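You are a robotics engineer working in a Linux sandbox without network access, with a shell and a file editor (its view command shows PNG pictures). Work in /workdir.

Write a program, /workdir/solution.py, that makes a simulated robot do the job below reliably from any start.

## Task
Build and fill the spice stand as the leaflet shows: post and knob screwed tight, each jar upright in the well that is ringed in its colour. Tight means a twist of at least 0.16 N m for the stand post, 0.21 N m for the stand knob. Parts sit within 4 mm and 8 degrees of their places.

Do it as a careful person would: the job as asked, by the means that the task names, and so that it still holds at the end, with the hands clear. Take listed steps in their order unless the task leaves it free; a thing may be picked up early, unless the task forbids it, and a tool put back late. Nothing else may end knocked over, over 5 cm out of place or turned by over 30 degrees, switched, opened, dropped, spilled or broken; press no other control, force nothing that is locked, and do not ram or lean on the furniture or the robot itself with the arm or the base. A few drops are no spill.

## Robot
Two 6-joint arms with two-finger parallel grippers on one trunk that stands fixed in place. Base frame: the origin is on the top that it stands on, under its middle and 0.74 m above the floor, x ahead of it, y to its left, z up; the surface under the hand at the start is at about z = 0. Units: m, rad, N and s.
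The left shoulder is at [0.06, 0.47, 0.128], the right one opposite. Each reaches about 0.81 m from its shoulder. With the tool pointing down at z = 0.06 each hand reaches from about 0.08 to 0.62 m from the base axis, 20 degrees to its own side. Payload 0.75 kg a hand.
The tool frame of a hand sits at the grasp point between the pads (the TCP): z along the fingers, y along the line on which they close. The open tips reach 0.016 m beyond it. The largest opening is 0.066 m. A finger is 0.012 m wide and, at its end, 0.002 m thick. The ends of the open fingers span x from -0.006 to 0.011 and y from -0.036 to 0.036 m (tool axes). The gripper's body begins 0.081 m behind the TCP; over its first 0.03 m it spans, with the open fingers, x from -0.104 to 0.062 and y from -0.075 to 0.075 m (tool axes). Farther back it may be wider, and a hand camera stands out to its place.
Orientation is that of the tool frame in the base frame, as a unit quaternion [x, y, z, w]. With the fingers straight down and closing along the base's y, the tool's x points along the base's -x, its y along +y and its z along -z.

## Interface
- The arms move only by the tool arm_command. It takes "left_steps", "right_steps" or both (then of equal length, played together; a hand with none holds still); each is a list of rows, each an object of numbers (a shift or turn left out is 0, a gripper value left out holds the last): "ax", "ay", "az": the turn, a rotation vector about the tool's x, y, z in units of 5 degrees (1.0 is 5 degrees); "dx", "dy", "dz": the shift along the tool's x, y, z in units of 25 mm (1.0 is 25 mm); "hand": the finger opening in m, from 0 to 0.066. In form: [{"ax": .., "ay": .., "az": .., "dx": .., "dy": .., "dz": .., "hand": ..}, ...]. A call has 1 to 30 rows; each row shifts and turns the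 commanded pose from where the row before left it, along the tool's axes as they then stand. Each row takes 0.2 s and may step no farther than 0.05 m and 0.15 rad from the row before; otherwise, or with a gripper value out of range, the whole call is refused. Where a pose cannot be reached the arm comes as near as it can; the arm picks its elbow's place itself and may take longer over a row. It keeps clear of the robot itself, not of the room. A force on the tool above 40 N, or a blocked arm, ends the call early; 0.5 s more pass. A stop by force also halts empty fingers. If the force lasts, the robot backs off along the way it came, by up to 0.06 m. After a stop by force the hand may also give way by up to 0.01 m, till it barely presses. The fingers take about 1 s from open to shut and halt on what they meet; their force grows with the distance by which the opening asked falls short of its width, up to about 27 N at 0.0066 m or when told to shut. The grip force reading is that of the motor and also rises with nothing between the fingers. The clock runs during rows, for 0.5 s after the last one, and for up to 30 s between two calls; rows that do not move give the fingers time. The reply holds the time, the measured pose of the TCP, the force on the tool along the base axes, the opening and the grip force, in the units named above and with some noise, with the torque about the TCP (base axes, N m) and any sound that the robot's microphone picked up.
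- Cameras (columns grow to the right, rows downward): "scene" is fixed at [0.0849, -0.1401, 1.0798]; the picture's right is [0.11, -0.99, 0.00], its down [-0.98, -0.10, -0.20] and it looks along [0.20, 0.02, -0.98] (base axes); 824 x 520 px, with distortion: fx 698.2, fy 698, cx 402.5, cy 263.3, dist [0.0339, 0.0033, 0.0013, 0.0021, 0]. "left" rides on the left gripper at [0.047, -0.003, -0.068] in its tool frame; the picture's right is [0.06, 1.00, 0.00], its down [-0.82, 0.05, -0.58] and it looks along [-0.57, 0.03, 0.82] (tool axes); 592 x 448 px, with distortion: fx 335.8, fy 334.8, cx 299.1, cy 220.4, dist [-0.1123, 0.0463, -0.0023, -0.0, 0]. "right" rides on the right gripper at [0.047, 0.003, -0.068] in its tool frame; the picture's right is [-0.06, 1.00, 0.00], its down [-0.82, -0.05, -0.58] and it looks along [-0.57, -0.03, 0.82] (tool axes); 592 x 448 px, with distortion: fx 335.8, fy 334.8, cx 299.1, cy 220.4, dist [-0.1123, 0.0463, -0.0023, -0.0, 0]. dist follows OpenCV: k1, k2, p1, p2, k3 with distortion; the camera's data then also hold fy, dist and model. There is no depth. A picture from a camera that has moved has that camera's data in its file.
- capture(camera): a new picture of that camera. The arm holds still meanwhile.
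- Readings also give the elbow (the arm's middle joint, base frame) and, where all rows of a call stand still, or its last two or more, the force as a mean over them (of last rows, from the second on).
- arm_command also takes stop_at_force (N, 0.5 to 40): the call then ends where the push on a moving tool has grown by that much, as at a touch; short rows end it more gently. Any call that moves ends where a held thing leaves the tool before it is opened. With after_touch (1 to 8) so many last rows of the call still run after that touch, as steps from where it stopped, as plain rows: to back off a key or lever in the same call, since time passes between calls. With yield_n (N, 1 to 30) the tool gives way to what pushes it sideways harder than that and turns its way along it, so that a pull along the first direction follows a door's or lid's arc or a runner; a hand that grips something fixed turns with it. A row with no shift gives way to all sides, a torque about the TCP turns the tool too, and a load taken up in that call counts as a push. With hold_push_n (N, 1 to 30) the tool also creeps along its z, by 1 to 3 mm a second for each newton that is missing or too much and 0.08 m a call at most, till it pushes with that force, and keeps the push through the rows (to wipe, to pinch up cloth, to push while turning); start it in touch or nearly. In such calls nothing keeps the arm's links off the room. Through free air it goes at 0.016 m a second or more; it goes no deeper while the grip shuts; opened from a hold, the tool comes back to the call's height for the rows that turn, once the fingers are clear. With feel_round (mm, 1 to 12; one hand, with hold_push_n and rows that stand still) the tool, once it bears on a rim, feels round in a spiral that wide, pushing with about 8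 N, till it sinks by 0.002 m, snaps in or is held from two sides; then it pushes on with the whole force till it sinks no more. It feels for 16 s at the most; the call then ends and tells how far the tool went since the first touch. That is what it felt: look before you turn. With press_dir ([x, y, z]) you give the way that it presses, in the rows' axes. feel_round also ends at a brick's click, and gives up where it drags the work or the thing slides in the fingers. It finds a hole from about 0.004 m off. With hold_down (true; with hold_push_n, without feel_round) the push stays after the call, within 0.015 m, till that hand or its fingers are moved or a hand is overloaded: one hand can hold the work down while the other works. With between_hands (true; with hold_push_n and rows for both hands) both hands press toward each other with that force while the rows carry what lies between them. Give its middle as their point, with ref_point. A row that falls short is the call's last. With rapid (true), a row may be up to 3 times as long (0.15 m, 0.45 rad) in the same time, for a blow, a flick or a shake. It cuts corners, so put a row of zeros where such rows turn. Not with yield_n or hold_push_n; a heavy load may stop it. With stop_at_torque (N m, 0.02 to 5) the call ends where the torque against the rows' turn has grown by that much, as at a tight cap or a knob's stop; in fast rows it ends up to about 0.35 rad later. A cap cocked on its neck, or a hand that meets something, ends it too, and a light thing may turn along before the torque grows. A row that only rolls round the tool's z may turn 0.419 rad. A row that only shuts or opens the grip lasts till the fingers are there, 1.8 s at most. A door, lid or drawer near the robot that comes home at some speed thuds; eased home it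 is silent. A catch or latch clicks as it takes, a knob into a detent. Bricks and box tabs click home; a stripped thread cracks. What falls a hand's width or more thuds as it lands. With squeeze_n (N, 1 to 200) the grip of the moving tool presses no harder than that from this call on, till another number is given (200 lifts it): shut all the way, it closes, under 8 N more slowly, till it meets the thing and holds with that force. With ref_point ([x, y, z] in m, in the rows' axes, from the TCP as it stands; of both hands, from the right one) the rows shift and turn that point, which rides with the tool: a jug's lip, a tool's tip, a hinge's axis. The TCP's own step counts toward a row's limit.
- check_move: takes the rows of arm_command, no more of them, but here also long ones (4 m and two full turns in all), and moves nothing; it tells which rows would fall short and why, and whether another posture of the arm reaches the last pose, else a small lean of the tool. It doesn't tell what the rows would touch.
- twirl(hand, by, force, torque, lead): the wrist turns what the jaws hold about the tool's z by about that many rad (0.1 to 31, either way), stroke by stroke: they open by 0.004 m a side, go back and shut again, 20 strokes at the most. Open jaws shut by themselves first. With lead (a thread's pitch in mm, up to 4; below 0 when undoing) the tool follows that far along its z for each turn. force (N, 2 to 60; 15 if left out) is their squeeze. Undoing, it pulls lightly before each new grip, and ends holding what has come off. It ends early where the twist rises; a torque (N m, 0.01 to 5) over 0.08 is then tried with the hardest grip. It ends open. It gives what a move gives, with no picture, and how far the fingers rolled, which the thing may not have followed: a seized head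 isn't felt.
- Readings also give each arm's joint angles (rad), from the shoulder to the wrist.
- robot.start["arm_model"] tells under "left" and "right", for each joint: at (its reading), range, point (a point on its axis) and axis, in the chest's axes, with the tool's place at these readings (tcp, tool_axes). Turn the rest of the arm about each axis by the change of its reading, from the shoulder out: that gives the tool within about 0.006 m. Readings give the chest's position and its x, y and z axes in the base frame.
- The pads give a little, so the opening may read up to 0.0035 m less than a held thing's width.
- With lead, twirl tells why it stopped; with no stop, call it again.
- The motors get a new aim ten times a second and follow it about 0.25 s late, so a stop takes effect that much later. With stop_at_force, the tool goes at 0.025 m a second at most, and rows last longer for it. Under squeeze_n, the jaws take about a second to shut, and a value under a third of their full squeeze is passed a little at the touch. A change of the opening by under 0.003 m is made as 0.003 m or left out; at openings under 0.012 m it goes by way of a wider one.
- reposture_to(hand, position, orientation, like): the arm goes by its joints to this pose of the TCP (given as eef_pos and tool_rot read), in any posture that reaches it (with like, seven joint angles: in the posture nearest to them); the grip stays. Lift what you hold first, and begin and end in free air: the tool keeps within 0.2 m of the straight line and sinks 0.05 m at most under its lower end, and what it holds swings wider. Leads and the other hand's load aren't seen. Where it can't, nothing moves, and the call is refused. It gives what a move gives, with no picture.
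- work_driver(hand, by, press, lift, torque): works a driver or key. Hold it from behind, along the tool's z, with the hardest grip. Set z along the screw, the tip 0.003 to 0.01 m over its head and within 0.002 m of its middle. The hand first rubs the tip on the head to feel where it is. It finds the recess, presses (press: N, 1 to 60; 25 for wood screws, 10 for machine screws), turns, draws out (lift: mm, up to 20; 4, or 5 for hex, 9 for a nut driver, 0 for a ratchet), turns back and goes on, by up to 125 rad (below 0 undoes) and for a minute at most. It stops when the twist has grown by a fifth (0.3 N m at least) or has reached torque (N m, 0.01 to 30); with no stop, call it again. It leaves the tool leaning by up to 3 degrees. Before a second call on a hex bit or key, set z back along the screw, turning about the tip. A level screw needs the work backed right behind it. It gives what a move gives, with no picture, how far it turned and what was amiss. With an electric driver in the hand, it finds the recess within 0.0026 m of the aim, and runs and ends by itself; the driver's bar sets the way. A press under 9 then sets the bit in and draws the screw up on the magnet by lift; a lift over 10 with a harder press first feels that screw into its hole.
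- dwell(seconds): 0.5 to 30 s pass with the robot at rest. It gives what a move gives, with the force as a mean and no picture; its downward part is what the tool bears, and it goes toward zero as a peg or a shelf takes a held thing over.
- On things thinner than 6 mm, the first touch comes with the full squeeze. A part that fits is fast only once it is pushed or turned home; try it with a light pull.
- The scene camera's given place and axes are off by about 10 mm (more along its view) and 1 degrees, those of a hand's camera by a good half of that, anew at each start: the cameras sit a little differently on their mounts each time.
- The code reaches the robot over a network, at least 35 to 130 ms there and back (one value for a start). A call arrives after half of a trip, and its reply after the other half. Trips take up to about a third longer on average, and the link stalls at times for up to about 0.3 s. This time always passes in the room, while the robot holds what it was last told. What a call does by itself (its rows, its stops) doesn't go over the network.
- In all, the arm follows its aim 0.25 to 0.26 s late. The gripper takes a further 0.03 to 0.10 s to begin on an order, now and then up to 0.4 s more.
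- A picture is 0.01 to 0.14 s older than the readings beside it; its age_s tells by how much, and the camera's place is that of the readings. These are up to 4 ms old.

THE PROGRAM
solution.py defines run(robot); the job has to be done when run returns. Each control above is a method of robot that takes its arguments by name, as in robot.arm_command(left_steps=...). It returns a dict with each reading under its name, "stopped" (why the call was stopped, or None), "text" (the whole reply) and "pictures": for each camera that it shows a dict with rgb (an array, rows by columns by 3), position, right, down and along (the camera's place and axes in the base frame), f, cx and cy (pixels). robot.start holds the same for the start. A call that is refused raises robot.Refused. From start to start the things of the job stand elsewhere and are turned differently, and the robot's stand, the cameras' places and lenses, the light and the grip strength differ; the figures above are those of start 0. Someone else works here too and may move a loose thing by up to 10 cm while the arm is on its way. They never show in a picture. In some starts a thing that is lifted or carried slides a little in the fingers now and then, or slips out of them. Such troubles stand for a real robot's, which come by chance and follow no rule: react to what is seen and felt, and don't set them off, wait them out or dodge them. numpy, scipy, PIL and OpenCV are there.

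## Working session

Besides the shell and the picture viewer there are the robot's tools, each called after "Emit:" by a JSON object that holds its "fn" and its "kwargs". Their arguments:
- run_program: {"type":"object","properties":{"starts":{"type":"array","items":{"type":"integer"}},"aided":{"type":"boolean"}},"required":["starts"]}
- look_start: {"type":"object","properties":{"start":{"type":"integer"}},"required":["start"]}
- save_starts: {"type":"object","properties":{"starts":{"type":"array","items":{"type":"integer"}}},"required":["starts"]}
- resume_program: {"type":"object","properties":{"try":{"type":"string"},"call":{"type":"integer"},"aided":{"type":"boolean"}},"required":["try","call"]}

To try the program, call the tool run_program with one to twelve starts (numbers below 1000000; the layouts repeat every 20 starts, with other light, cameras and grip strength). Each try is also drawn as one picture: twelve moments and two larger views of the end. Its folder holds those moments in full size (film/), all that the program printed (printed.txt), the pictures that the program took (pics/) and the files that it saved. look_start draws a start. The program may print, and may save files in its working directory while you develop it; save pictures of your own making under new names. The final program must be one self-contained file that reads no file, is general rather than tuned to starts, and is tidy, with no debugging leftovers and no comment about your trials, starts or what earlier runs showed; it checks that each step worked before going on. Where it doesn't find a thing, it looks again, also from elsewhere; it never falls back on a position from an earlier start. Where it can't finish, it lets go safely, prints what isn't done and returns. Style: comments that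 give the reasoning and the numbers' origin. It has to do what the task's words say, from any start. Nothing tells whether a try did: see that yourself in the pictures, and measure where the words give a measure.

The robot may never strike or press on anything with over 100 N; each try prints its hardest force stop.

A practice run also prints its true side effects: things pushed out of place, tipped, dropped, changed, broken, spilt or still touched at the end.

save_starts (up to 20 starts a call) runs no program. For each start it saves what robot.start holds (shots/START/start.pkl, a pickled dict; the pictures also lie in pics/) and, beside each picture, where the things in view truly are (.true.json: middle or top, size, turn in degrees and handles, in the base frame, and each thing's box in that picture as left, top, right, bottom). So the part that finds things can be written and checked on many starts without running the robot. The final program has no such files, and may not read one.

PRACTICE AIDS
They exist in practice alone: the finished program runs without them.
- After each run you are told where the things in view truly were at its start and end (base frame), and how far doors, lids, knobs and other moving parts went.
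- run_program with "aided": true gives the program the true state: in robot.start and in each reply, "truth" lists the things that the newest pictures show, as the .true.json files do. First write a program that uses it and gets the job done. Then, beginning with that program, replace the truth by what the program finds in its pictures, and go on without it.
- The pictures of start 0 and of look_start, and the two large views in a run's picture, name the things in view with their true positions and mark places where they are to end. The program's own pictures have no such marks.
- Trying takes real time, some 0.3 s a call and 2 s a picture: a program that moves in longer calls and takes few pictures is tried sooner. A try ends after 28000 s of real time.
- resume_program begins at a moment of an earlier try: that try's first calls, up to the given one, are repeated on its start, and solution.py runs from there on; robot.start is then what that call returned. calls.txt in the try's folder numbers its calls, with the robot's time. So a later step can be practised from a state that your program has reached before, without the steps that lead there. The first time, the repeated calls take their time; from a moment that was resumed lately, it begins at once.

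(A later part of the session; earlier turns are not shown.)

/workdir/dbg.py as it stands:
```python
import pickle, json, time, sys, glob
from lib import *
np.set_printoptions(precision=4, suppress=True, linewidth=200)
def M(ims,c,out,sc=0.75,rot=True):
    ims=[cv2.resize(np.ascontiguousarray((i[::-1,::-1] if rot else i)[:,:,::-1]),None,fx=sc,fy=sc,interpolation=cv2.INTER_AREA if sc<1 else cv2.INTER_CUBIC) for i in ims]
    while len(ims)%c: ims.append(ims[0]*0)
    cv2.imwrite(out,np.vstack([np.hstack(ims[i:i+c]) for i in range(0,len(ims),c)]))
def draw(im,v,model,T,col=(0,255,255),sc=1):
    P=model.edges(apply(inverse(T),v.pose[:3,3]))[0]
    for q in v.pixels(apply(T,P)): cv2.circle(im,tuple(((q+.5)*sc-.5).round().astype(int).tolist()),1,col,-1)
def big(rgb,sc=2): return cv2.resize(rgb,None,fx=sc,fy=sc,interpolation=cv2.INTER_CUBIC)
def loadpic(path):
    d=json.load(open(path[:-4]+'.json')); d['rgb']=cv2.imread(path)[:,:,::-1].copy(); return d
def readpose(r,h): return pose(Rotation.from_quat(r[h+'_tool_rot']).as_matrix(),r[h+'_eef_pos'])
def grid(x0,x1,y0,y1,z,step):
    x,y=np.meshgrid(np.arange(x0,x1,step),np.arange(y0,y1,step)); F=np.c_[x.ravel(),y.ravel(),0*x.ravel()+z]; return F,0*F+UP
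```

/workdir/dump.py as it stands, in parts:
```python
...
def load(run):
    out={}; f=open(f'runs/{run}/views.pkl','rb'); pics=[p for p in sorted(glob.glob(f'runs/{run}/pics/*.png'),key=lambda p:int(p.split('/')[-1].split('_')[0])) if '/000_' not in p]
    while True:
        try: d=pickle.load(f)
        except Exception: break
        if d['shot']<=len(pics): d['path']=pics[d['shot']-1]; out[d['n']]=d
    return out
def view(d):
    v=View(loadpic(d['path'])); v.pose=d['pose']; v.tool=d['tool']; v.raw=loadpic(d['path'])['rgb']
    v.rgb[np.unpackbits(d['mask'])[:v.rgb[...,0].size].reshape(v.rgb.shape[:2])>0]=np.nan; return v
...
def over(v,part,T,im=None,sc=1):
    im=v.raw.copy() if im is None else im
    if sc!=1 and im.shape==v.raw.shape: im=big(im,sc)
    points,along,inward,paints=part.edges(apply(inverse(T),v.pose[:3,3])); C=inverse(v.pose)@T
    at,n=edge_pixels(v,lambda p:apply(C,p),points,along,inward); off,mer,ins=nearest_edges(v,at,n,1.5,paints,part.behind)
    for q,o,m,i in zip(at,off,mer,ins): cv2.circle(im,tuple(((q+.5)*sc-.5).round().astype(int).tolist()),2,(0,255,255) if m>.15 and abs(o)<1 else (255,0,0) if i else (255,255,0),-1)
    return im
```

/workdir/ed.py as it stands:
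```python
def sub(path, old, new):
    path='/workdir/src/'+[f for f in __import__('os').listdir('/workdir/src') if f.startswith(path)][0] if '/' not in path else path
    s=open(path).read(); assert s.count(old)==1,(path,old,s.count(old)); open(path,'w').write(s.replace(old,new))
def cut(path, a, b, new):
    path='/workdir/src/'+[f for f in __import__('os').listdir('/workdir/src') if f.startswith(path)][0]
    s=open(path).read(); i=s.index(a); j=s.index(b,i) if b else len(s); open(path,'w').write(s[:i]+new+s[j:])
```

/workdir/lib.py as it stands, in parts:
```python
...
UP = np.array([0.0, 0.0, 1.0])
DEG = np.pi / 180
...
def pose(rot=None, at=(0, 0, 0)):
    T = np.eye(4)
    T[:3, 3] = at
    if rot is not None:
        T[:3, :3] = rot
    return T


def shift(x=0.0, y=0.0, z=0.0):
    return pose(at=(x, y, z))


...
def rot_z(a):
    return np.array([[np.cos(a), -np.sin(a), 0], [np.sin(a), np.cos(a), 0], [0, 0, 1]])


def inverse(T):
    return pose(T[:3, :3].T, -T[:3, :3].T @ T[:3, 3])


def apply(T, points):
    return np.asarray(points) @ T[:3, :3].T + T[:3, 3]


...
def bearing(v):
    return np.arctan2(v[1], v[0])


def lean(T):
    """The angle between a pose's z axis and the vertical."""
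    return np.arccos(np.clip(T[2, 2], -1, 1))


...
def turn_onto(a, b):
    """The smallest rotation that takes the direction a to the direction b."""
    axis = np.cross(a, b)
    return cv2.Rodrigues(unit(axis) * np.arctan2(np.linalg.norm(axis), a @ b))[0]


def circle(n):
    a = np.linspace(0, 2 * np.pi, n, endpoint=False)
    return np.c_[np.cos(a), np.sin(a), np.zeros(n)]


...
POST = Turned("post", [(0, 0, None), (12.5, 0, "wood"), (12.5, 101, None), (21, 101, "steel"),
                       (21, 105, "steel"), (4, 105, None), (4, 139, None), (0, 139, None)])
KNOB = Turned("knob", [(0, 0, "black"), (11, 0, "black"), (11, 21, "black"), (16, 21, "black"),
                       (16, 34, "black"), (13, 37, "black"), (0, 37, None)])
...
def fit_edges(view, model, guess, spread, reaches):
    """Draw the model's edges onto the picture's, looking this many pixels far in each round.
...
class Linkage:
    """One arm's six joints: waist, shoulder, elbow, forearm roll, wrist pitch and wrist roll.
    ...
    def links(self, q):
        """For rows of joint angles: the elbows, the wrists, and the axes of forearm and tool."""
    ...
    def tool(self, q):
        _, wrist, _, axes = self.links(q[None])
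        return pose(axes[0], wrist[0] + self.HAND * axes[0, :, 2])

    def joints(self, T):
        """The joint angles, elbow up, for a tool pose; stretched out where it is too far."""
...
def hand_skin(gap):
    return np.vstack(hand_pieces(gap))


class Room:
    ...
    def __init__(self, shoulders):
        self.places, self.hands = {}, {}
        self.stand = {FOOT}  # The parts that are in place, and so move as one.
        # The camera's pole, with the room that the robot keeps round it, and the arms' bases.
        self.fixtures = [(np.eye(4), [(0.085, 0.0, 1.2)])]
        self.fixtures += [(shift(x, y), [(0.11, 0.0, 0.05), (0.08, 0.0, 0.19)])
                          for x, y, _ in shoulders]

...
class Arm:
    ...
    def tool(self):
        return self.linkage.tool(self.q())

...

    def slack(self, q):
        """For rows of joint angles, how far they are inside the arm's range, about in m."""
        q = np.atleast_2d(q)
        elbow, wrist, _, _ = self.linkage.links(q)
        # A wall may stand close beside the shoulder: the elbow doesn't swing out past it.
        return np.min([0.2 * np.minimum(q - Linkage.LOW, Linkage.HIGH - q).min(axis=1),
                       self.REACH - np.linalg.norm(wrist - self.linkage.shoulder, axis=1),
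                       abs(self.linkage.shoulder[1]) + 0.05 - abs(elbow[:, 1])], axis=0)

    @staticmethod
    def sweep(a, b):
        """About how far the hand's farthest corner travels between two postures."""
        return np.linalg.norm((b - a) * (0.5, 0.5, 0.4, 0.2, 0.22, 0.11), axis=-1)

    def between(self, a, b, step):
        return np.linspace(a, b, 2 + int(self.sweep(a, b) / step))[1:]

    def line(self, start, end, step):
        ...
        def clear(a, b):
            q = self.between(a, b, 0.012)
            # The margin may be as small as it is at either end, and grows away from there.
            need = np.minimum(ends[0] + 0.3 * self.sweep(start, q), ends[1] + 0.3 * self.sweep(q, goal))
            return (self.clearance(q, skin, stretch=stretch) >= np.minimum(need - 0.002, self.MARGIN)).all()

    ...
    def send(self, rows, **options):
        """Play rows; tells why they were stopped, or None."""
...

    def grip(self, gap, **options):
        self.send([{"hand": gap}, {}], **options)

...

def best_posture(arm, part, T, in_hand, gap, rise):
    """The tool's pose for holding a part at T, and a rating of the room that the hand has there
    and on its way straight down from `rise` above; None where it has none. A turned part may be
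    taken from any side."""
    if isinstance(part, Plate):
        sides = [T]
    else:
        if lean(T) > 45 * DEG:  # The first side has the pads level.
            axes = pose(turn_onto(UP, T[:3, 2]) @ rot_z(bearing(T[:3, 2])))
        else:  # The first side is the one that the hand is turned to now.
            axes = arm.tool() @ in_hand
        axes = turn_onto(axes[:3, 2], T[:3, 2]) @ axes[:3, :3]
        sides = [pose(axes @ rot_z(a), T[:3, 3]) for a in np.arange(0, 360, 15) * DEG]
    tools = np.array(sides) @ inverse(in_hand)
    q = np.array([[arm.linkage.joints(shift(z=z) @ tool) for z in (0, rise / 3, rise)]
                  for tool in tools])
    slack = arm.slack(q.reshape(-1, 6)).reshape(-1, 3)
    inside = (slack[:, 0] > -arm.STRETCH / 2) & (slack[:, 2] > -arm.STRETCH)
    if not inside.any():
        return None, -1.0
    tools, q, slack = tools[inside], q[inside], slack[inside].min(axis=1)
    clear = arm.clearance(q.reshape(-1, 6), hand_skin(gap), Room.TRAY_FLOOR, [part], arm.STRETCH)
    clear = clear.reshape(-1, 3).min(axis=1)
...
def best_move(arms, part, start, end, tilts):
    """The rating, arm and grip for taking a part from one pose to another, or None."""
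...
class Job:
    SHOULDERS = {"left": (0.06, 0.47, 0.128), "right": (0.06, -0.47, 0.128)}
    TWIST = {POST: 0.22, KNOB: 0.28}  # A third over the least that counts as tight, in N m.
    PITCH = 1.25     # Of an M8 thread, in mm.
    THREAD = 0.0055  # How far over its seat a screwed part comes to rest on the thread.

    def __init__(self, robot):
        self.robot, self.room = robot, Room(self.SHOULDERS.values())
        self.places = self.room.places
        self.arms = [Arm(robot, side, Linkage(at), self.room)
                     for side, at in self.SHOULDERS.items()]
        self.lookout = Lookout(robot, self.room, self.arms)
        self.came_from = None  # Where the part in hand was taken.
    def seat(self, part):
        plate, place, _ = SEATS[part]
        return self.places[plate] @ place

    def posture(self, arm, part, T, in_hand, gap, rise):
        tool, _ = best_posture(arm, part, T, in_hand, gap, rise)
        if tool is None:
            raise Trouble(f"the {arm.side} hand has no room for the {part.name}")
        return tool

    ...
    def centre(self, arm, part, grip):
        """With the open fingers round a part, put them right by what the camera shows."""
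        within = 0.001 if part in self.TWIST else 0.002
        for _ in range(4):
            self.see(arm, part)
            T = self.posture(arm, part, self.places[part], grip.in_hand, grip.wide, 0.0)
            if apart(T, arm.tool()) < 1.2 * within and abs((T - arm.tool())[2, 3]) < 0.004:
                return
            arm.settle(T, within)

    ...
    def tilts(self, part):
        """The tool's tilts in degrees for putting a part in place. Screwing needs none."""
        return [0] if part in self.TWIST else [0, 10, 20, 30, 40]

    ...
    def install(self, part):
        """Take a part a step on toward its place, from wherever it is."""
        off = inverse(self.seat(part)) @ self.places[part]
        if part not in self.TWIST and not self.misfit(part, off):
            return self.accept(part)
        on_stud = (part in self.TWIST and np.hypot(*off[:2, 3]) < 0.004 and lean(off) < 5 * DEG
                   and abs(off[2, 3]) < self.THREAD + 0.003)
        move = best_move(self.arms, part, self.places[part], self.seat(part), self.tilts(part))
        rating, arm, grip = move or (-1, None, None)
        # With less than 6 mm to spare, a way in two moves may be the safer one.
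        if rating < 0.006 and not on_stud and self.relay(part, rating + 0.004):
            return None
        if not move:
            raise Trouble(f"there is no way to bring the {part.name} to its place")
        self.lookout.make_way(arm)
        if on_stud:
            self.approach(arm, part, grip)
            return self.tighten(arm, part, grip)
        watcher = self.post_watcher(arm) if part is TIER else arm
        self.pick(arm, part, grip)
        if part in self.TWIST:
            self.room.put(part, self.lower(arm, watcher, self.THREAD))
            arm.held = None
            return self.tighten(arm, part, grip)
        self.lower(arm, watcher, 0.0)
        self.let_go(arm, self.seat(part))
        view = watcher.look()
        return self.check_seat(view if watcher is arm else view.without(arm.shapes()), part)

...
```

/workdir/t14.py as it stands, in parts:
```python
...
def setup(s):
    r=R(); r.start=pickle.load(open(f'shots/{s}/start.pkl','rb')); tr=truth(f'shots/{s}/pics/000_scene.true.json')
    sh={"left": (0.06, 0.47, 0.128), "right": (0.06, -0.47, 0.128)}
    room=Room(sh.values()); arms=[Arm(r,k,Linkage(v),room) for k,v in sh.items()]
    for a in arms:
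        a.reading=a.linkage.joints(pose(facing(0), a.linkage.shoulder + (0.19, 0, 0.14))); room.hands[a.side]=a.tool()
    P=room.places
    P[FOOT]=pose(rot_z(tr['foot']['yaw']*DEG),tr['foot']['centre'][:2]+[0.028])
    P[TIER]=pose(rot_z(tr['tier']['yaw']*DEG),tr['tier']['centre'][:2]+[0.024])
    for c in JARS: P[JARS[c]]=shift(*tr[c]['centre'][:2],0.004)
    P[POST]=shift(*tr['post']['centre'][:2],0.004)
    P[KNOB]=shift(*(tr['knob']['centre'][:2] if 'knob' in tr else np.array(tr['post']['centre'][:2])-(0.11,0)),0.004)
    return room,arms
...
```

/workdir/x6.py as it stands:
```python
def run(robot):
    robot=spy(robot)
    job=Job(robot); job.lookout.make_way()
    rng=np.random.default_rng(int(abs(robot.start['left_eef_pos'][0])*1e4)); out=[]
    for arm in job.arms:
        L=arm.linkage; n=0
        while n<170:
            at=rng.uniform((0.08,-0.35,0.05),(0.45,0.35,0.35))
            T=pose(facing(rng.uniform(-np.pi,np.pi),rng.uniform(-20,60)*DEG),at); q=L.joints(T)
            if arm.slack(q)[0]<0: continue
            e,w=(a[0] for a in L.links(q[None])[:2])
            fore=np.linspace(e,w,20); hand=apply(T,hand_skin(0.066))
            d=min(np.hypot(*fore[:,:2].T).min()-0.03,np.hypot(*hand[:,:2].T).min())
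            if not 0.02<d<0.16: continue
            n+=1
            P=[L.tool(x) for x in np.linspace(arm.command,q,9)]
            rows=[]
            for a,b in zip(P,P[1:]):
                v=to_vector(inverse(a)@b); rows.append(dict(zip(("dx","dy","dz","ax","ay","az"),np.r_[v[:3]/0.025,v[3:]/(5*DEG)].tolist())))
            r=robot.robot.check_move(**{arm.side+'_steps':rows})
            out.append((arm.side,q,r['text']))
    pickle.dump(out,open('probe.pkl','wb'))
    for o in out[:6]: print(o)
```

View /workdir/v.png

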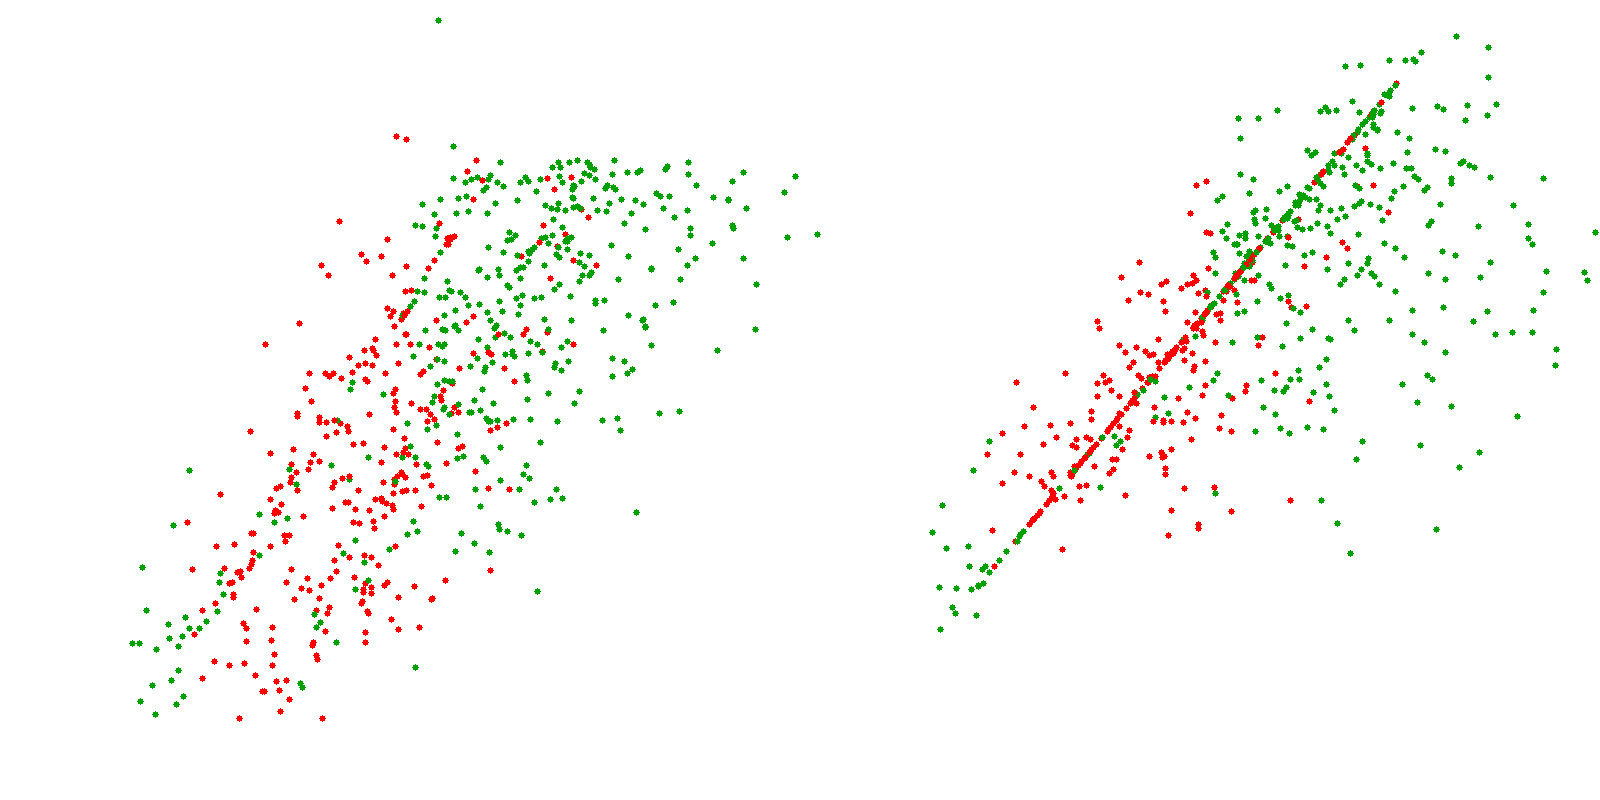

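```bash
cd /workdir && cat > t22.py <<'E'
from dbg import *
import re
rows=pickle.load(open('rows.pkl','rb'))
for r in sorted([r for r in rows if not r[0]],key=lambda r:r[5][0])[:8]: print(r[6],r[3][1].round(2),r[5][1].round(2),r[7][:200])
print()
for r in sorted([r for r in rows if r[0]],key=lambda r:-r[5][0])[:14]: print(r[6],r[3][1].round(2),r[5][1].round(2),r[7][:150])
E
python3 t22.py
```

```text
right [ 0.05 -0.03  0.35] [ 0.02 -0.01  0.36] right hand would fall short: row 7, 8 (row 7: the arm would meet the robot's body; short by 0.024 m and 0.017 rad; no clear posture reaches the last pose from here)
left [-0.04  0.06  0.4 ] [-0.01  0.02  0.37] left hand would fall short: row 6, 7, 8 (row 6: the arm would meet the robot's body; short by 0.008 m and 0.017 rad; no clear posture reaches the last pose from here)
left [0.06 0.   0.41] [ 0.02 -0.02  0.41] left hand would fall short: row 7, 8 (row 7: the arm would meet the robot's body; short by 0.032 m and 0.052 rad; no clear posture reaches the last pose from here)
right [ 0.02 -0.07  0.41] [0.02 0.01 0.32] right hand would fall short: row 7, 8 (row 7: the arm would meet the robot's body; short by 0.053 m and 0.087 rad; no clear posture reaches the last pose from here)
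right [ 0.05 -0.11  0.38] [ 0.01 -0.02  0.3 ] right hand would fall short: row 7, 8 (row 7: the arm would meet the robot's body; short by 0.016 m and 0.07 rad; no clear posture reaches the last pose from here; it does with the tool turned by [0.0
right [ 0.06 -0.    0.37] [0.03 0.   0.35] right hand would fall short: row 7, 8 (row 7: the arm would meet the robot's body; short by 0.02 m and 0.035 rad; no clear posture reaches the last pose from here)
left [-0.01  0.12  0.39] [0.01 0.03 0.29] left hand would fall short: row 7, 8 (row 7: the arm would meet the robot's body; short by 0.073 m and 0.14 rad; no clear posture reaches the last pose from here)
right [ 0.07 -0.01  0.34] [ 0.03 -0.01  0.24] right hand would fall short: row 7, 8 (row 7: the arm would meet the robot's body; short by 0.013 m and 0.017 rad; no clear posture reaches the last pose from here)

left [0.15 0.04 0.24] [ 0.15 -0.06  0.22] left hand would fall short: row 8 (row 8: the arm would meet the robot's body; short by 0.013 m and 0.017 rad; no clear posture reaches the last pose 
left [0.16 0.03 0.25] [ 0.15 -0.07  0.24] left hand would fall short: row 8 (row 8: the arm would meet the robot's body; short by 0.009 m and 0.017 rad; no clear posture reaches the last pose 
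left [0.13 0.14 0.33] [0.13 0.1  0.32] left hand would fall short: row 8 (row 8: the arm would meet the robot's body; short by 0.011 m and 0.035 rad; no clear posture reaches the last pose 
right [ 0.07 -0.17  0.35] [ 0.05 -0.15  0.32] right hand would fall short: row 8 (row 8: the arm would meet the robot's body; short by 0.033 m and 0.262 rad; no clear posture reaches the last pose
right [ 0.08 -0.21  0.37] [ 0.08 -0.14  0.28] right hand would fall short: row 8 (row 8: the arm would meet the robot's body; short by 0.039 m and 0.297 rad; no clear posture reaches the last pose
right [ 0.11 -0.19  0.27] [ 0.1  -0.12  0.18] right hand would fall short: row 8 (row 8: the arm would meet the robot's body; short by 0.023 m and 0.035 rad; no clear posture reaches the last pose
right [ 0.13 -0.14  0.22] [ 0.1  -0.12  0.21] right hand would fall short: row 8 (row 8: the arm would meet the robot's body; short by 0.016 m and 0.035 rad; no clear posture reaches the last pose
right [ 0.09 -0.2   0.23] [ 0.11 -0.11  0.16] right hand would fall short: row 8 (row 8: the arm would meet the robot's body; short by 0.06 m and 0.175 rad; no clear posture reaches the last pose 
left [0.12 0.15 0.31] [0.1  0.11 0.3 ] left hand would fall short: row 8 (row 8: the arm would meet the robot's body; short by 0.017 m and 0.07 rad; no clear posture reaches the last pose f
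left [0.1  0.21 0.28] [0.05 0.14 0.19] left hand would fall short: row 8 (row 8: the arm would meet the robot's body; short by 0.022 m and 0.122 rad; no clear posture reaches the last pose 
right [ 0.11 -0.21  0.4 ] [ 0.08 -0.12  0.29] right hand would fall short: row 8 (row 8: the arm would meet the robot's body; short by 0.014 m and 0.052 rad; no clear posture reaches the last pose
left [0.13 0.02 0.26] [ 0.13 -0.07  0.23] left hand would fall short: row 8 (row 8: the arm would meet the robot's body; short by 0.055 m and 0.087 rad; no clear posture reaches the last pose 
left [0.1  0.15 0.27] [0.09 0.11 0.25] left hand would fall short: row 8 (row 8: the arm would meet the robot's body; short by 0.02 m and 0.175 rad; no clear posture reaches the last pose f
right [ 0.08 -0.2   0.39] [ 0.08 -0.12  0.3 ] right hand would fall short: row 8 (row 8: the arm would meet the robot's body; short by 0.061 m and 0.157 rad; no clear posture reaches the last pose
```

```bash
cd /workdir && cat > t22.py <<'E'
from dbg import *
import re
from scipy.optimize import differential_evolution
P=pickle.load(open('runs/018_start0/probe.pkl','rb'))+pickle.load(open('runs/018_start7/probe.pkl','rb'))
A=[];B=[];H=[];S=[]
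for side,q,t in P:
    L=Linkage(Job.SHOULDERS[side]); T=L.tool(q); e,w=(a[0] for a in L.links(q[None])[:2])
    m=re.search(r"fall short: row ([\d, ]+)",t); bad=bool(m and '8' in m[1])
    A.append(np.vstack([np.linspace(e,w,9),np.linspace(w,T[:3,3],9)[1:]])); B.append(bad); H.append(apply(T,hand_skin(0.066)[::3]))
A=np.array(A);B=np.array(B);H=np.array(H); print(B.mean())
def sd(p,hx,hy,cx):
    d=np.maximum(np.abs(p[...,:2]-(cx,0))-(hx,hy),0); return np.hypot(d[...,0],d[...,1])
def score(x,show=False):
    hx,hy,cx,r1,r2,r3,r4=x
    d=sd(A,hx,hy,cx); s=np.min([d[:,:9].min(1)-r1,d[:,8:13].min(1)-r2,d[:,13:].min(1)-r3,sd(H,hx,hy,cx).min(1)-r4],axis=0)
    if show: return s
    return np.logaddexp(0,np.where(B,s,-s)/0.004).mean()
r=differential_evolution(score,[(0,.15),(0,.2),(-.05,.05),(0,.2),(0,.2),(0,.2),(0,.2)],seed=0,maxiter=60,popsize=10,tol=1e-3)
s=score(r.x,True); print(r.x,r.fun,((s<0)!=B).sum(),np.sort(s[B])[-12:],np.sort(s[~B])[:12])
im=np.full((800,1600,3),255,np.uint8)
for a,b in zip(A,B):
    for k,ox in ((8,0),(12,800)):
        p=a[k]; cv2.circle(im,(ox+400-int(p[1]*1300),700-int(p[0]*1300)),3,(0,0,255) if b else (0,160,0),-1)
cv2.imwrite('v.png',im)
E
time python3 t22.py
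```

```text
0.5573529411764706
[ 0.      0.11   -0.05    0.1885  0.1335  0.0992  0.0116] 0.05292044488156007 8 [-0.0021 -0.0017 -0.0015 -0.0013 -0.001  -0.0008 -0.0008 -0.0007 -0.0002 -0.      0.0008  0.0015] [-0.002  -0.0018 -0.0008 -0.0006 -0.0005 -0.0001  0.0002  0.0005  0.0005  0.0006  0.0012  0.0013]
real	0m12.885s
user	0m11.737s
sys	0m2.023s
```

View /workdir/v.png

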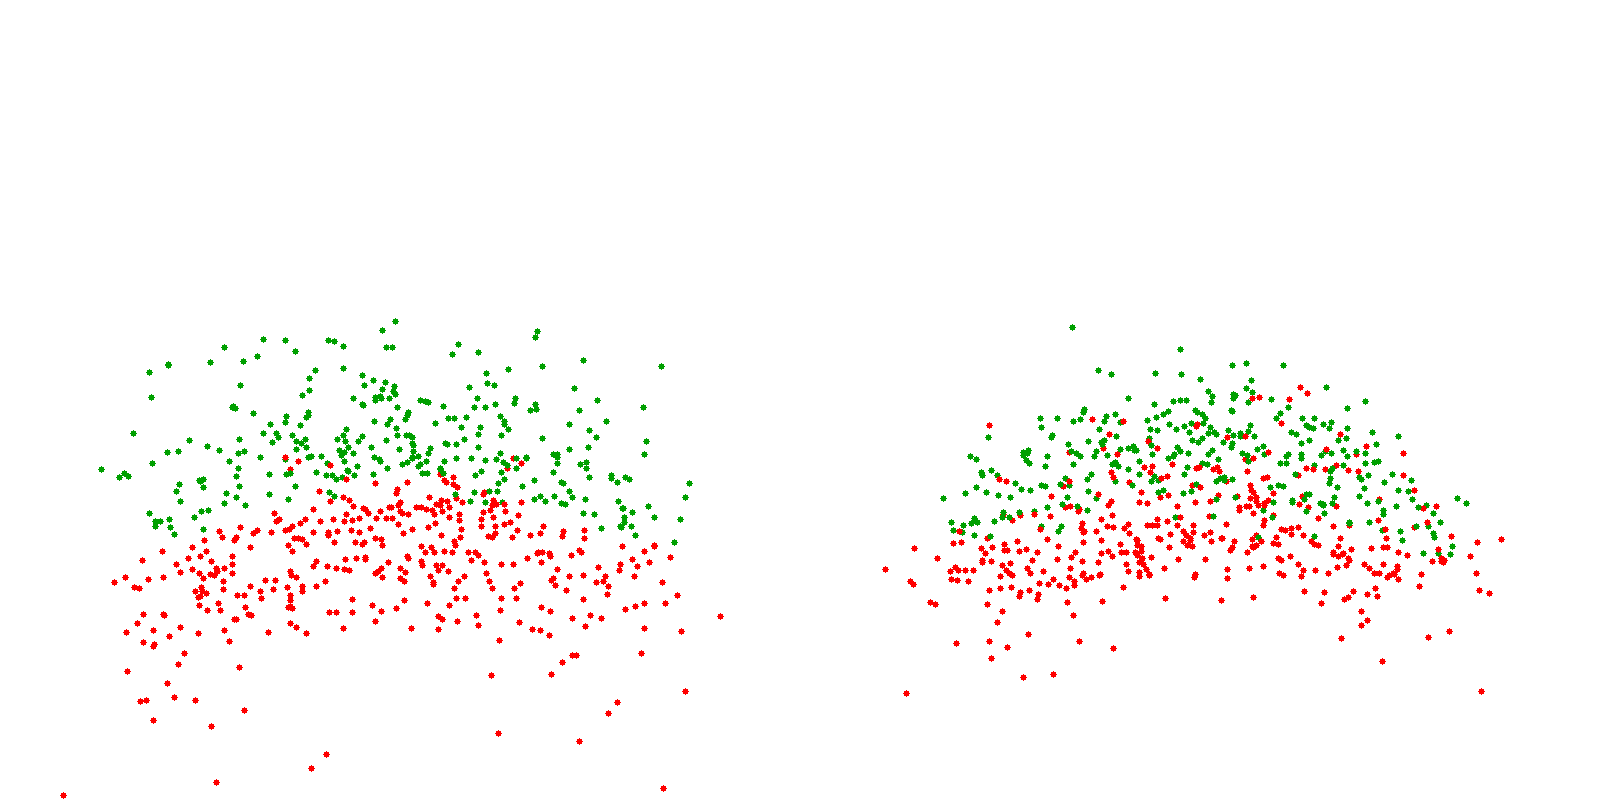

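```bash
cd /workdir && cat >> t22.py <<'E'
def s2(x,show=False):
    hy,cx,r1,r2=x
    d=sd(A,0,hy,cx); s=np.min([d[:,:9].min(1)-r1,d[:,8:].min(1)-r2],axis=0)
    return s if show else np.logaddexp(0,np.where(B,s,-s)/0.002).mean()
def s3(x,show=False):
    a,b,k=x
    d=np.hypot(A[...,0]/a,A[...,1]/b); s=np.min([d[:,:9].min(1)-1,d[:,8:].min(1)-k],axis=0)*a
    return s if show else np.logaddexp(0,np.where(B,s,-s)/0.002).mean()
for f,b in ((s2,[(0,.2),(-.15,.05),(0,.3),(0,.3)]),(s3,[(.1,.2),(.15,.4),(0,1)])):
    r=differential_evolution(f,b,seed=0,maxiter=100,popsize=12,tol=1e-3); s=f(r.x,True); print(r.x,r.fun,((s<0)!=B).sum(),np.sort(s[B])[-6:],np.sort(s[~B])[:6])
print(sd(A,0,.11,-.05)[~B][:,8:].min(), np.hypot(H[~B][...,0],H[~B][...,1]).min())
E
python3 t22.py
```

```text
0.5573529411764706
[ 0.      0.11   -0.05    0.1885  0.1335  0.0992  0.0116] 0.05292044488156007 8 [-0.0021 -0.0017 -0.0015 -0.0013 -0.001  -0.0008 -0.0008 -0.0007 -0.0002 -0.      0.0008  0.0015] [-0.002  -0.0018 -0.0008 -0.0006 -0.0005 -0.0001  0.0002  0.0005  0.0005  0.0006  0.0012  0.0013]
[ 0.1065 -0.1492  0.2853  0.204 ] 0.02863015320993455 7 [-0.0009 -0.0008 -0.0007 -0.0001  0.0005  0.0005] [-0.0014 -0.0007 -0.0004 -0.0002 -0.0001  0.0004]
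[0.1518 0.3155 0.1881] 0.029155395175398745 7 [-0.0009 -0.0004 -0.0002  0.0003  0.0004  0.0005] [-0.0016 -0.0011 -0.0006 -0.0003  0.0002  0.0003]
0.13128250321829682 0.04203073672952884
```

```bash
cd /workdir && python3 - <<'E'
from ed import *
cut('f_','    def slack(self, q):','    @staticmethod','''    def slack(self, q):
        """For rows of joint angles, how far they are inside the arm's range, about in m."""
        q = np.atleast_2d(q) - self.linkage.offsets
        elbow, wrist, _, _ = self.linkage.links(q)
        # check_move shows that the robot keeps its forearms out of this ellipse round its trunk.
        x, y, _ = np.linspace(elbow, wrist, 7).T
        trunk = 0.152 * (np.hypot(x / 0.152, y / 0.316).min(axis=1) - 1) - self.STRETCH - 0.004
        # A wall may stand close beside the shoulder: the elbow doesn't swing out past it.
        return np.min([0.2 * np.minimum(q - Linkage.LOW, Linkage.HIGH - q).min(axis=1),
                       self.REACH - np.linalg.norm(wrist - self.linkage.shoulder, axis=1), trunk,
                       abs(self.linkage.shoulder[1]) + 0.05 - abs(elbow[:, 1])], axis=0)

''')
sub('e_','''        # The camera's pole, with the room that the robot keeps round it, and the arms' bases.
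        self.fixtures = [(np.eye(4), [(0.085, 0.0, 1.2)])]''','''        # The camera's pole and the arms' bases.
        self.fixtures = [(np.eye(4), [(0.045, 0.0, 1.2)])]''')
sub('f_','''    def grip(self, gap, **options):''','''    def roll(self, angle, step=0.41, **options):
        """Turn the wrist alone, clockwise as seen from behind, in rows of at most this step."""
        n, turn = 1 + int(abs(angle) / step), angle * np.eye(6)[5]
        self.command, self.aim = self.command + turn, self.aim + turn
        return self.send(n * [{"az": angle / n / (5 * DEG)}], **options)

    def grip(self, gap, **options):''')
cut('h_','def best_posture(','    q = np.array([[arm.linkage.joints(shift(z=z)','''def holding_poses(arm, part, T, in_hand):
    """The tool's poses for holding a part at T. A turned part may be taken from any side: the
    first is the one that the hand is turned to now or, if the part lies, has the pads level."""
    if isinstance(part, Plate):
        return np.array([T @ inverse(in_hand)])
    axes = (arm.tool() @ in_hand)[:3, :3]
    if lean(T) > 45 * DEG:
        axes = turn_onto(UP, T[:3, 2]) @ rot_z(bearing(T[:3, 2]))
    axes = turn_onto(axes[:, 2], T[:3, 2]) @ axes
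    return np.array([pose(axes @ rot_z(a * DEG), T[:3, 3]) @ inverse(in_hand)
                     for a in range(0, 360, 15)])


def best_posture(arm, part, T, in_hand, gap, rise):
    """The tool's best pose for holding a part at T, and a rating of the room that the hand has
    there and on its way straight down from `rise` above; None where it has none."""
    tools = holding_poses(arm, part, T, in_hand)
''')
sub('i_','''            T = self.posture(arm, part, self.places[part], grip.in_hand, grip.wide, 0.0)
''','''            T = min(holding_poses(arm, part, self.places[part], grip.in_hand),
                    key=lambda T: np.linalg.norm(T - arm.tool()))
''')
sub('i_','''    THREAD = 0.0055  # How far''','''    THREAD = {POST: 0.0055, KNOB: 0.008}  # How far''')
sub('i_','self.THREAD + 0.003','self.THREAD[part] + 0.003')
sub('i_','watcher, self.THREAD))','watcher, self.THREAD[part]))')
sub('i_','''        move = best_move(self.arms, part, self.places[part], self.seat(part), self.tilts(part))
''','''        self.room.hands.clear()  # The other hand will be out of the way.
        move = best_move(self.arms, part, self.places[part], self.seat(part), self.tilts(part))
''')
E
cat > mkwhich.py <<'E'
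import pickle
d={}
for s in range(20):
    r=pickle.load(open(f'shots/{s}/start.pkl','rb')); d[s]=list(r['left_eef_pos'])+list(r['right_eef_pos'])
open('which.py','w').write('\nEEF='+repr(d)+'''
def which(robot):
    v=np.r_[robot.start['left_eef_pos'],robot.start['right_eef_pos']]
    return min(EEF,key=lambda s:np.abs(v-EEF[s]).sum())
''')
for s in d: print(s,d[s])
E
python3 mkwhich.py
```

```text
0 [0.3836, 0.229, 0.2196, 0.3491, -0.0611, 0.2174]
1 [0.3014, 0.1863, 0.2589, 0.289, -0.0293, 0.2427]
2 [0.2844, 0.212, 0.298, 0.2898, -0.0147, 0.2174]
3 [0.3995, 0.4452, 0.2624, 0.29, 0.005, 0.2164]
4 [0.2827, 0.3093, 0.349, 0.3956, -0.4698, 0.2048]
5 [0.3206, 0.2688, 0.2855, 0.3486, -0.0636, 0.217]
6 [0.3284, 0.3233, 0.3151, 0.2898, -0.0147, 0.2181]
7 [0.2847, 0.2115, 0.3037, 0.3488, -0.0631, 0.2171]
8 [0.2748, 0.2232, 0.3082, 0.3523, -0.0433, 0.2183]
9 [0.3304, 0.2576, 0.2913, 0.2895, -0.0151, 0.2166]
10 [0.3149, 0.2765, 0.3151, 0.3505, -0.0519, 0.2179]
11 [0.2894, 0.2055, 0.284, 0.3494, -0.0595, 0.2174]
12 [0.3071, 0.2849, 0.3256, 0.3486, -0.0593, 0.2177]
13 [0.3564, 0.3985, 0.2919, 0.3946, -0.4695, 0.2047]
14 [0.3664, 0.3319, 0.2712, 0.3519, -0.0441, 0.2168]
15 [0.2912, 0.2023, 0.2987, 0.2894, -0.0176, 0.2176]
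16 [0.2816, 0.3104, 0.3192, 0.2903, 0.0045, 0.2173]
17 [0.3403, 0.2944, 0.25, 0.3478, -0.0672, 0.2172]
18 [0.4263, 0.4215, 0.2442, 0.3501, -0.0537, 0.2178]
19 [0.3121, 0.4862, 0.2814, 0.3961, -0.4697, 0.2049]
```

```bash
cd /workdir && grep -B6 "knob is not seen" runs/017_start{4,7,0,16}/log.txt | sed 's/  */ /g' | cut -c1-170; awk '/install knob/,0' runs/017_start16/log.txt | head -20 | cut -c1-150
```

```text
runs/017_start4/log.txt- 473 held [-1.1 0.6 20.6] [ 0.127 -0.016 -0.992] 41 0.63 gap 0.0286 err [ 4 -1 3] tilt 1.8/8
runs/017_start4/log.txt- 473 near tier shown 0.37 89 0.99 err [ 6 -1 1] tilt 0.1/0 yaw -86.6/-86.0
runs/017_start4/log.txt- 473 sight off [ 0.8 -0.5 29.8] 1.9 deg F [-6.2, -8.8, -4.7]
runs/017_start4/log.txt- 476 held [-2.1 0.2 20.9] [ 0.144 -0.004 -0.99 ] 37 0.55 gap 0.0286 err [ 3 -1 2] tilt 1.5/7
runs/017_start4/log.txt- 476 near tier shown 0.44 100 0.99 err [ 6 -1 1] tilt 0.1/0 yaw -86.6/-86.0
runs/017_start4/log.txt- 476 sight off [ 1.2 -0.2 18.4] 1.4 deg F [7.6, 10.1, 3.4]
runs/017_start4/log.txt:Trouble: the knob is not seen in the fingers
--
runs/017_start7/log.txt- 320 held [ 0.4 -0.1 24.2] [-0.007 0.012 -1. ] 52 0.63 gap 0.0284 err [ 1 -2 -1] tilt 0.7/1
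runs/017_start7/log.txt- 320 near tier shown 0.60 140 0.99 err [ 1 -2 0] tilt 0.1/0 yaw -87.9/-87.0
runs/017_start7/log.txt- 320 sight off [-0.1 -1.1 44.5] 0.5 deg F [-5.8, -6.9, -4.8]
runs/017_start7/log.txt- 323 held [ 0.3 -0. 24.3] [-0.005 0.012 -1. ] 47 0.57 gap 0.0284 err [ 1 -2 -1] tilt 0.3/0
runs/017_start7/log.txt- 323 near tier shown 0.53 127 0.99 err [ 1 -2 1] tilt 0.2/0 yaw -87.9/-87.0
runs/017_start7/log.txt- 323 sight off [ 0.2 0.4 19.3] 0.3 deg F [4.6, 7.0, 2.7]
runs/017_start7/log.txt:Trouble: the knob is not seen in the fingers
--
runs/017_start0/log.txt- 554 held [ 0.6 0.5 20.1] [ 0.129 -0.022 -0.991] 43 0.63 gap 0.0282 err [-3 -4 3] tilt 8.4/1
runs/017_start0/log.txt- 554 near tier shown 0.45 104 0.99 err [-1 -3 1] tilt 0.1/0 yaw -89.2/-88.0
runs/017_start0/log.txt- 554 sight off [-0.3 -0.8 21.7] 8.4 deg F [5.1, 6.3, 2.8]
runs/017_start0/log.txt- 557 held [ 0.6 0.1 20.1] [ 0.129 -0.014 -0.992] 38 0.55 gap 0.0282 err [-2 -5 4] tilt 0.8/8
runs/017_start0/log.txt- 557 near tier shown 0.47 109 0.98 err [-1 -3 1] tilt 0.1/0 yaw -89.2/-88.0
runs/017_start0/log.txt- 557 sight off [ 0.9 -0.1 19.6] 0.7 deg F [5.1, 7.6, 2.4]
runs/017_start0/log.txt:Trouble: the knob is not seen in the fingers
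--
runs/017_start0/log.txt- 588 held [ 0.7 -0.4 22. ] [ 0.126 0.009 -0.992] 42 0.59 gap 0.0288 err [-2 -4 4] tilt 0.6/7
runs/017_start0/log.txt- 588 near tier shown 0.47 111 0.99 err [-1 -2 1] tilt 0.1/0 yaw -89.2/-88.0
runs/017_start0/log.txt- 588 sight off [ 1.4 0. 19.9] 0.5 deg F [5.5, 8.6, 2.3]
runs/017_start0/log.txt- 590 held [ 0.8 -0.5 22. ] [ 0.125 0.015 -0.992] 41 0.59 gap 0.0288 err [-3 -4 3] tilt 0.3/7
runs/017_start0/log.txt- 590 near tier shown 0.47 109 0.98 err [-1 -2 1] tilt 0.1/0 yaw -89.2/-88.0
runs/017_start0/log.txt- 590 sight off [ 1.1 -0.2 20.1] 0.3 deg F [-0.5, 0.2, -3.1]
runs/017_start0/log.txt:Trouble: the knob is not seen in the fingers
--
runs/017_start0/log.txt- 643 held [ 0.8 0.3 25. ] [-0.022 -0.008 -1. ] 42 0.57 gap 0.0286 err [-1 -3 0] tilt 8.8/8
runs/017_start0/log.txt- 643 near tier shown 0.47 112 0.99 err [-1 -2 1] tilt 0.1/0 yaw -89.0/-88.0
runs/017_start0/log.txt- 643 sight off [-1.1 -0.6 16.5] 8.8 deg F [6.6, 8.3, 3.7]
runs/017_start0/log.txt- 646 held [ 1.3 -0.2 21.7] [ 0.119 0.003 -0.993] 44 0.63 gap 0.0286 err [-2 -5 3] tilt 8.2/1
runs/017_start0/log.txt- 646 near tier shown 0.44 103 0.99 err [-1 -2 1] tilt 0.1/0 yaw -89.0/-88.0
runs/017_start0/log.txt- 646 sight off [ 0.6 -0.6 20.4] 8.3 deg F [2.1, 2.8, 2.0]
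runs/017_start0/log.txt:Trouble: the knob is not seen in the fingers
--
runs/017_start0/log.txt- 694 held [ 1.2 -0.5 20.1] [ 0.128 0.013 -0.992] 37 0.55 gap 0.0282 err [-2 -5 4] tilt 0.3/7
runs/017_start0/log.txt- 694 near tier shown 0.47 109 0.99 err [-1 -2 0] tilt 0.1/0 yaw -89.0/-88.0
runs/017_start0/log.txt- 694 sight off [-0.5 -1.1 11.9] 0.4 deg F [2.5, 4.6, 15.6]
runs/017_start0/log.txt- 696 held [ 0.8 -0.3 20.2] [ 0.136 0.006 -0.991] 40 0.62 gap 0.0282 err [-3 -4 4] tilt 1.1/7
runs/017_start0/log.txt- 696 near tier shown 0.47 109 0.99 err [-1 -2 1] tilt 0.1/0 yaw -89.1/-88.0
runs/017_start0/log.txt- 696 sight off [-0.5 -1.8 30.9] 1.2 deg F [-1.3, -0.6, -4.0]
runs/017_start0/log.txt:Trouble: the knob is not seen in the fingers
--
runs/017_start16/log.txt- 608 held [ 1.4 0.1 24.7] [-0.023 0.003 -1. ] 49 0.58 gap 0.0288 err [1 2 0] tilt 0.4/2
runs/017_start16/log.txt- 608 near tier shown 0.43 103 0.99 err [2 3 0] tilt 0.2/0 yaw -89.6/-90.0
runs/017_start16/log.txt- 608 sight off [ 0.9 -0.2 19.3] 0.6 deg F [8.4, 12.7, 4.0]
runs/017_start16/log.txt- 610 held [ 2.5 0. 24.1] [-0.042 0.007 -0.999] 47 0.57 gap 0.0288 err [1 1 0] tilt 1.5/1
runs/017_start16/log.txt- 610 near tier shown 0.44 104 0.99 err [2 3 0] tilt 0.2/0 yaw -89.6/-90.0
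runs/017_start16/log.txt- 610 sight off [-0.1 -1.9 11.3] 1.3 deg F [-1.0, 0.3, 1.9]
runs/017_start16/log.txt:Trouble: the knob is not seen in the fingers
[583 t1339 cpu45] install knob
[584 t1343 cpu45] pick right knob tilt0
      588 near knob shown 1.00 81 0.76 err [ 4  2 -2] tilt 0.8/0
      591 near knob shown 1.00 102 0.83 err [ 4  2 -1] tilt 0.3/0
      593 near knob shown 1.00 105 0.85 err [ 4  2 -1] tilt 0.3/0
[595 t1359 cpu45] lower right right 
      599 held [ 0.3  0.2 25.3] [-0.002  0.001 -1.   ] 52 0.63 gap 0.0288 err [2 3 0] tilt 0.6/1
      599 near tier shown 0.43 100 0.99 err [2 3 0] tilt 0.2/0 yaw -89.6/-90.0
    599 sight off [ 1.1  0.1 30.8] 0.4 deg F [-7.6, -10.6, -4.8]
      603 held [ 2.4  0.1 24.2] [-0.04   0.004 -0.999] 46 0.56 gap 0.0288 err [2 2 0] tilt 2.7/1
      603 near tier shown 0.43 102 0.99 err [2 2 0] tilt 0.2/0 yaw -89.6/-90.0
    603 sight off [-0.8 -1.4 20.4] 2.5 deg F [7.9, 13.6, 3.9]
      608 held [ 1.4  0.1 24.7] [-0.023  0.003 -1.   ] 49 0.58 gap 0.0288 err [1 2 0] tilt 0.4/2
      608 near tier shown 0.43 103 0.99 err [2 3 0] tilt 0.2/0 yaw -89.6/-90.0
    608 sight off [ 0.9 -0.2 19.3] 0.6 deg F [8.4, 12.7, 4.0]
      610 held [ 2.5  0.  24.1] [-0.042  0.007 -0.999] 47 0.57 gap 0.0288 err [1 1 0] tilt 1.5/1
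      610 near tier shown 0.44 104 0.99 err [2 3 0] tilt 0.2/0 yaw -89.6/-90.0
    610 sight off [-0.1 -1.9 11.3] 1.3 deg F [-1.0, 0.3, 1.9]
Trouble: the knob is not seen in the fingers
[612 t1379 cpu46] recover
```

```bash
cd /workdir && cat > t20.py <<'E'
from dump import *
ims=[]
for run,ns in (('017_start0',(554,643)),('017_start16',(591,593,599,610))):
    D=load(run)
    for n in ns:
        d=D[n]; v=view(d)
        if d['held']: 
            T=v.tool@pose(np.diag([-1,1,-1.]),(0,0,0.025)); f=fit_edges(v,KNOB,T,[.003,.003,.003,.01,.01,1e-6],(5,3,2,1.5)); T=f.pose
        else: T=d['places']['knob']
        im=over(v,KNOB,T,np.clip(255*(big(v.raw,2)/255.)**.6,0,255).astype(np.uint8),2); ims.append(im[0:700,300:900])
M(ims,3,'v.png',0.8,True)
E
python3 t20.py
```

```text
(no output)
```

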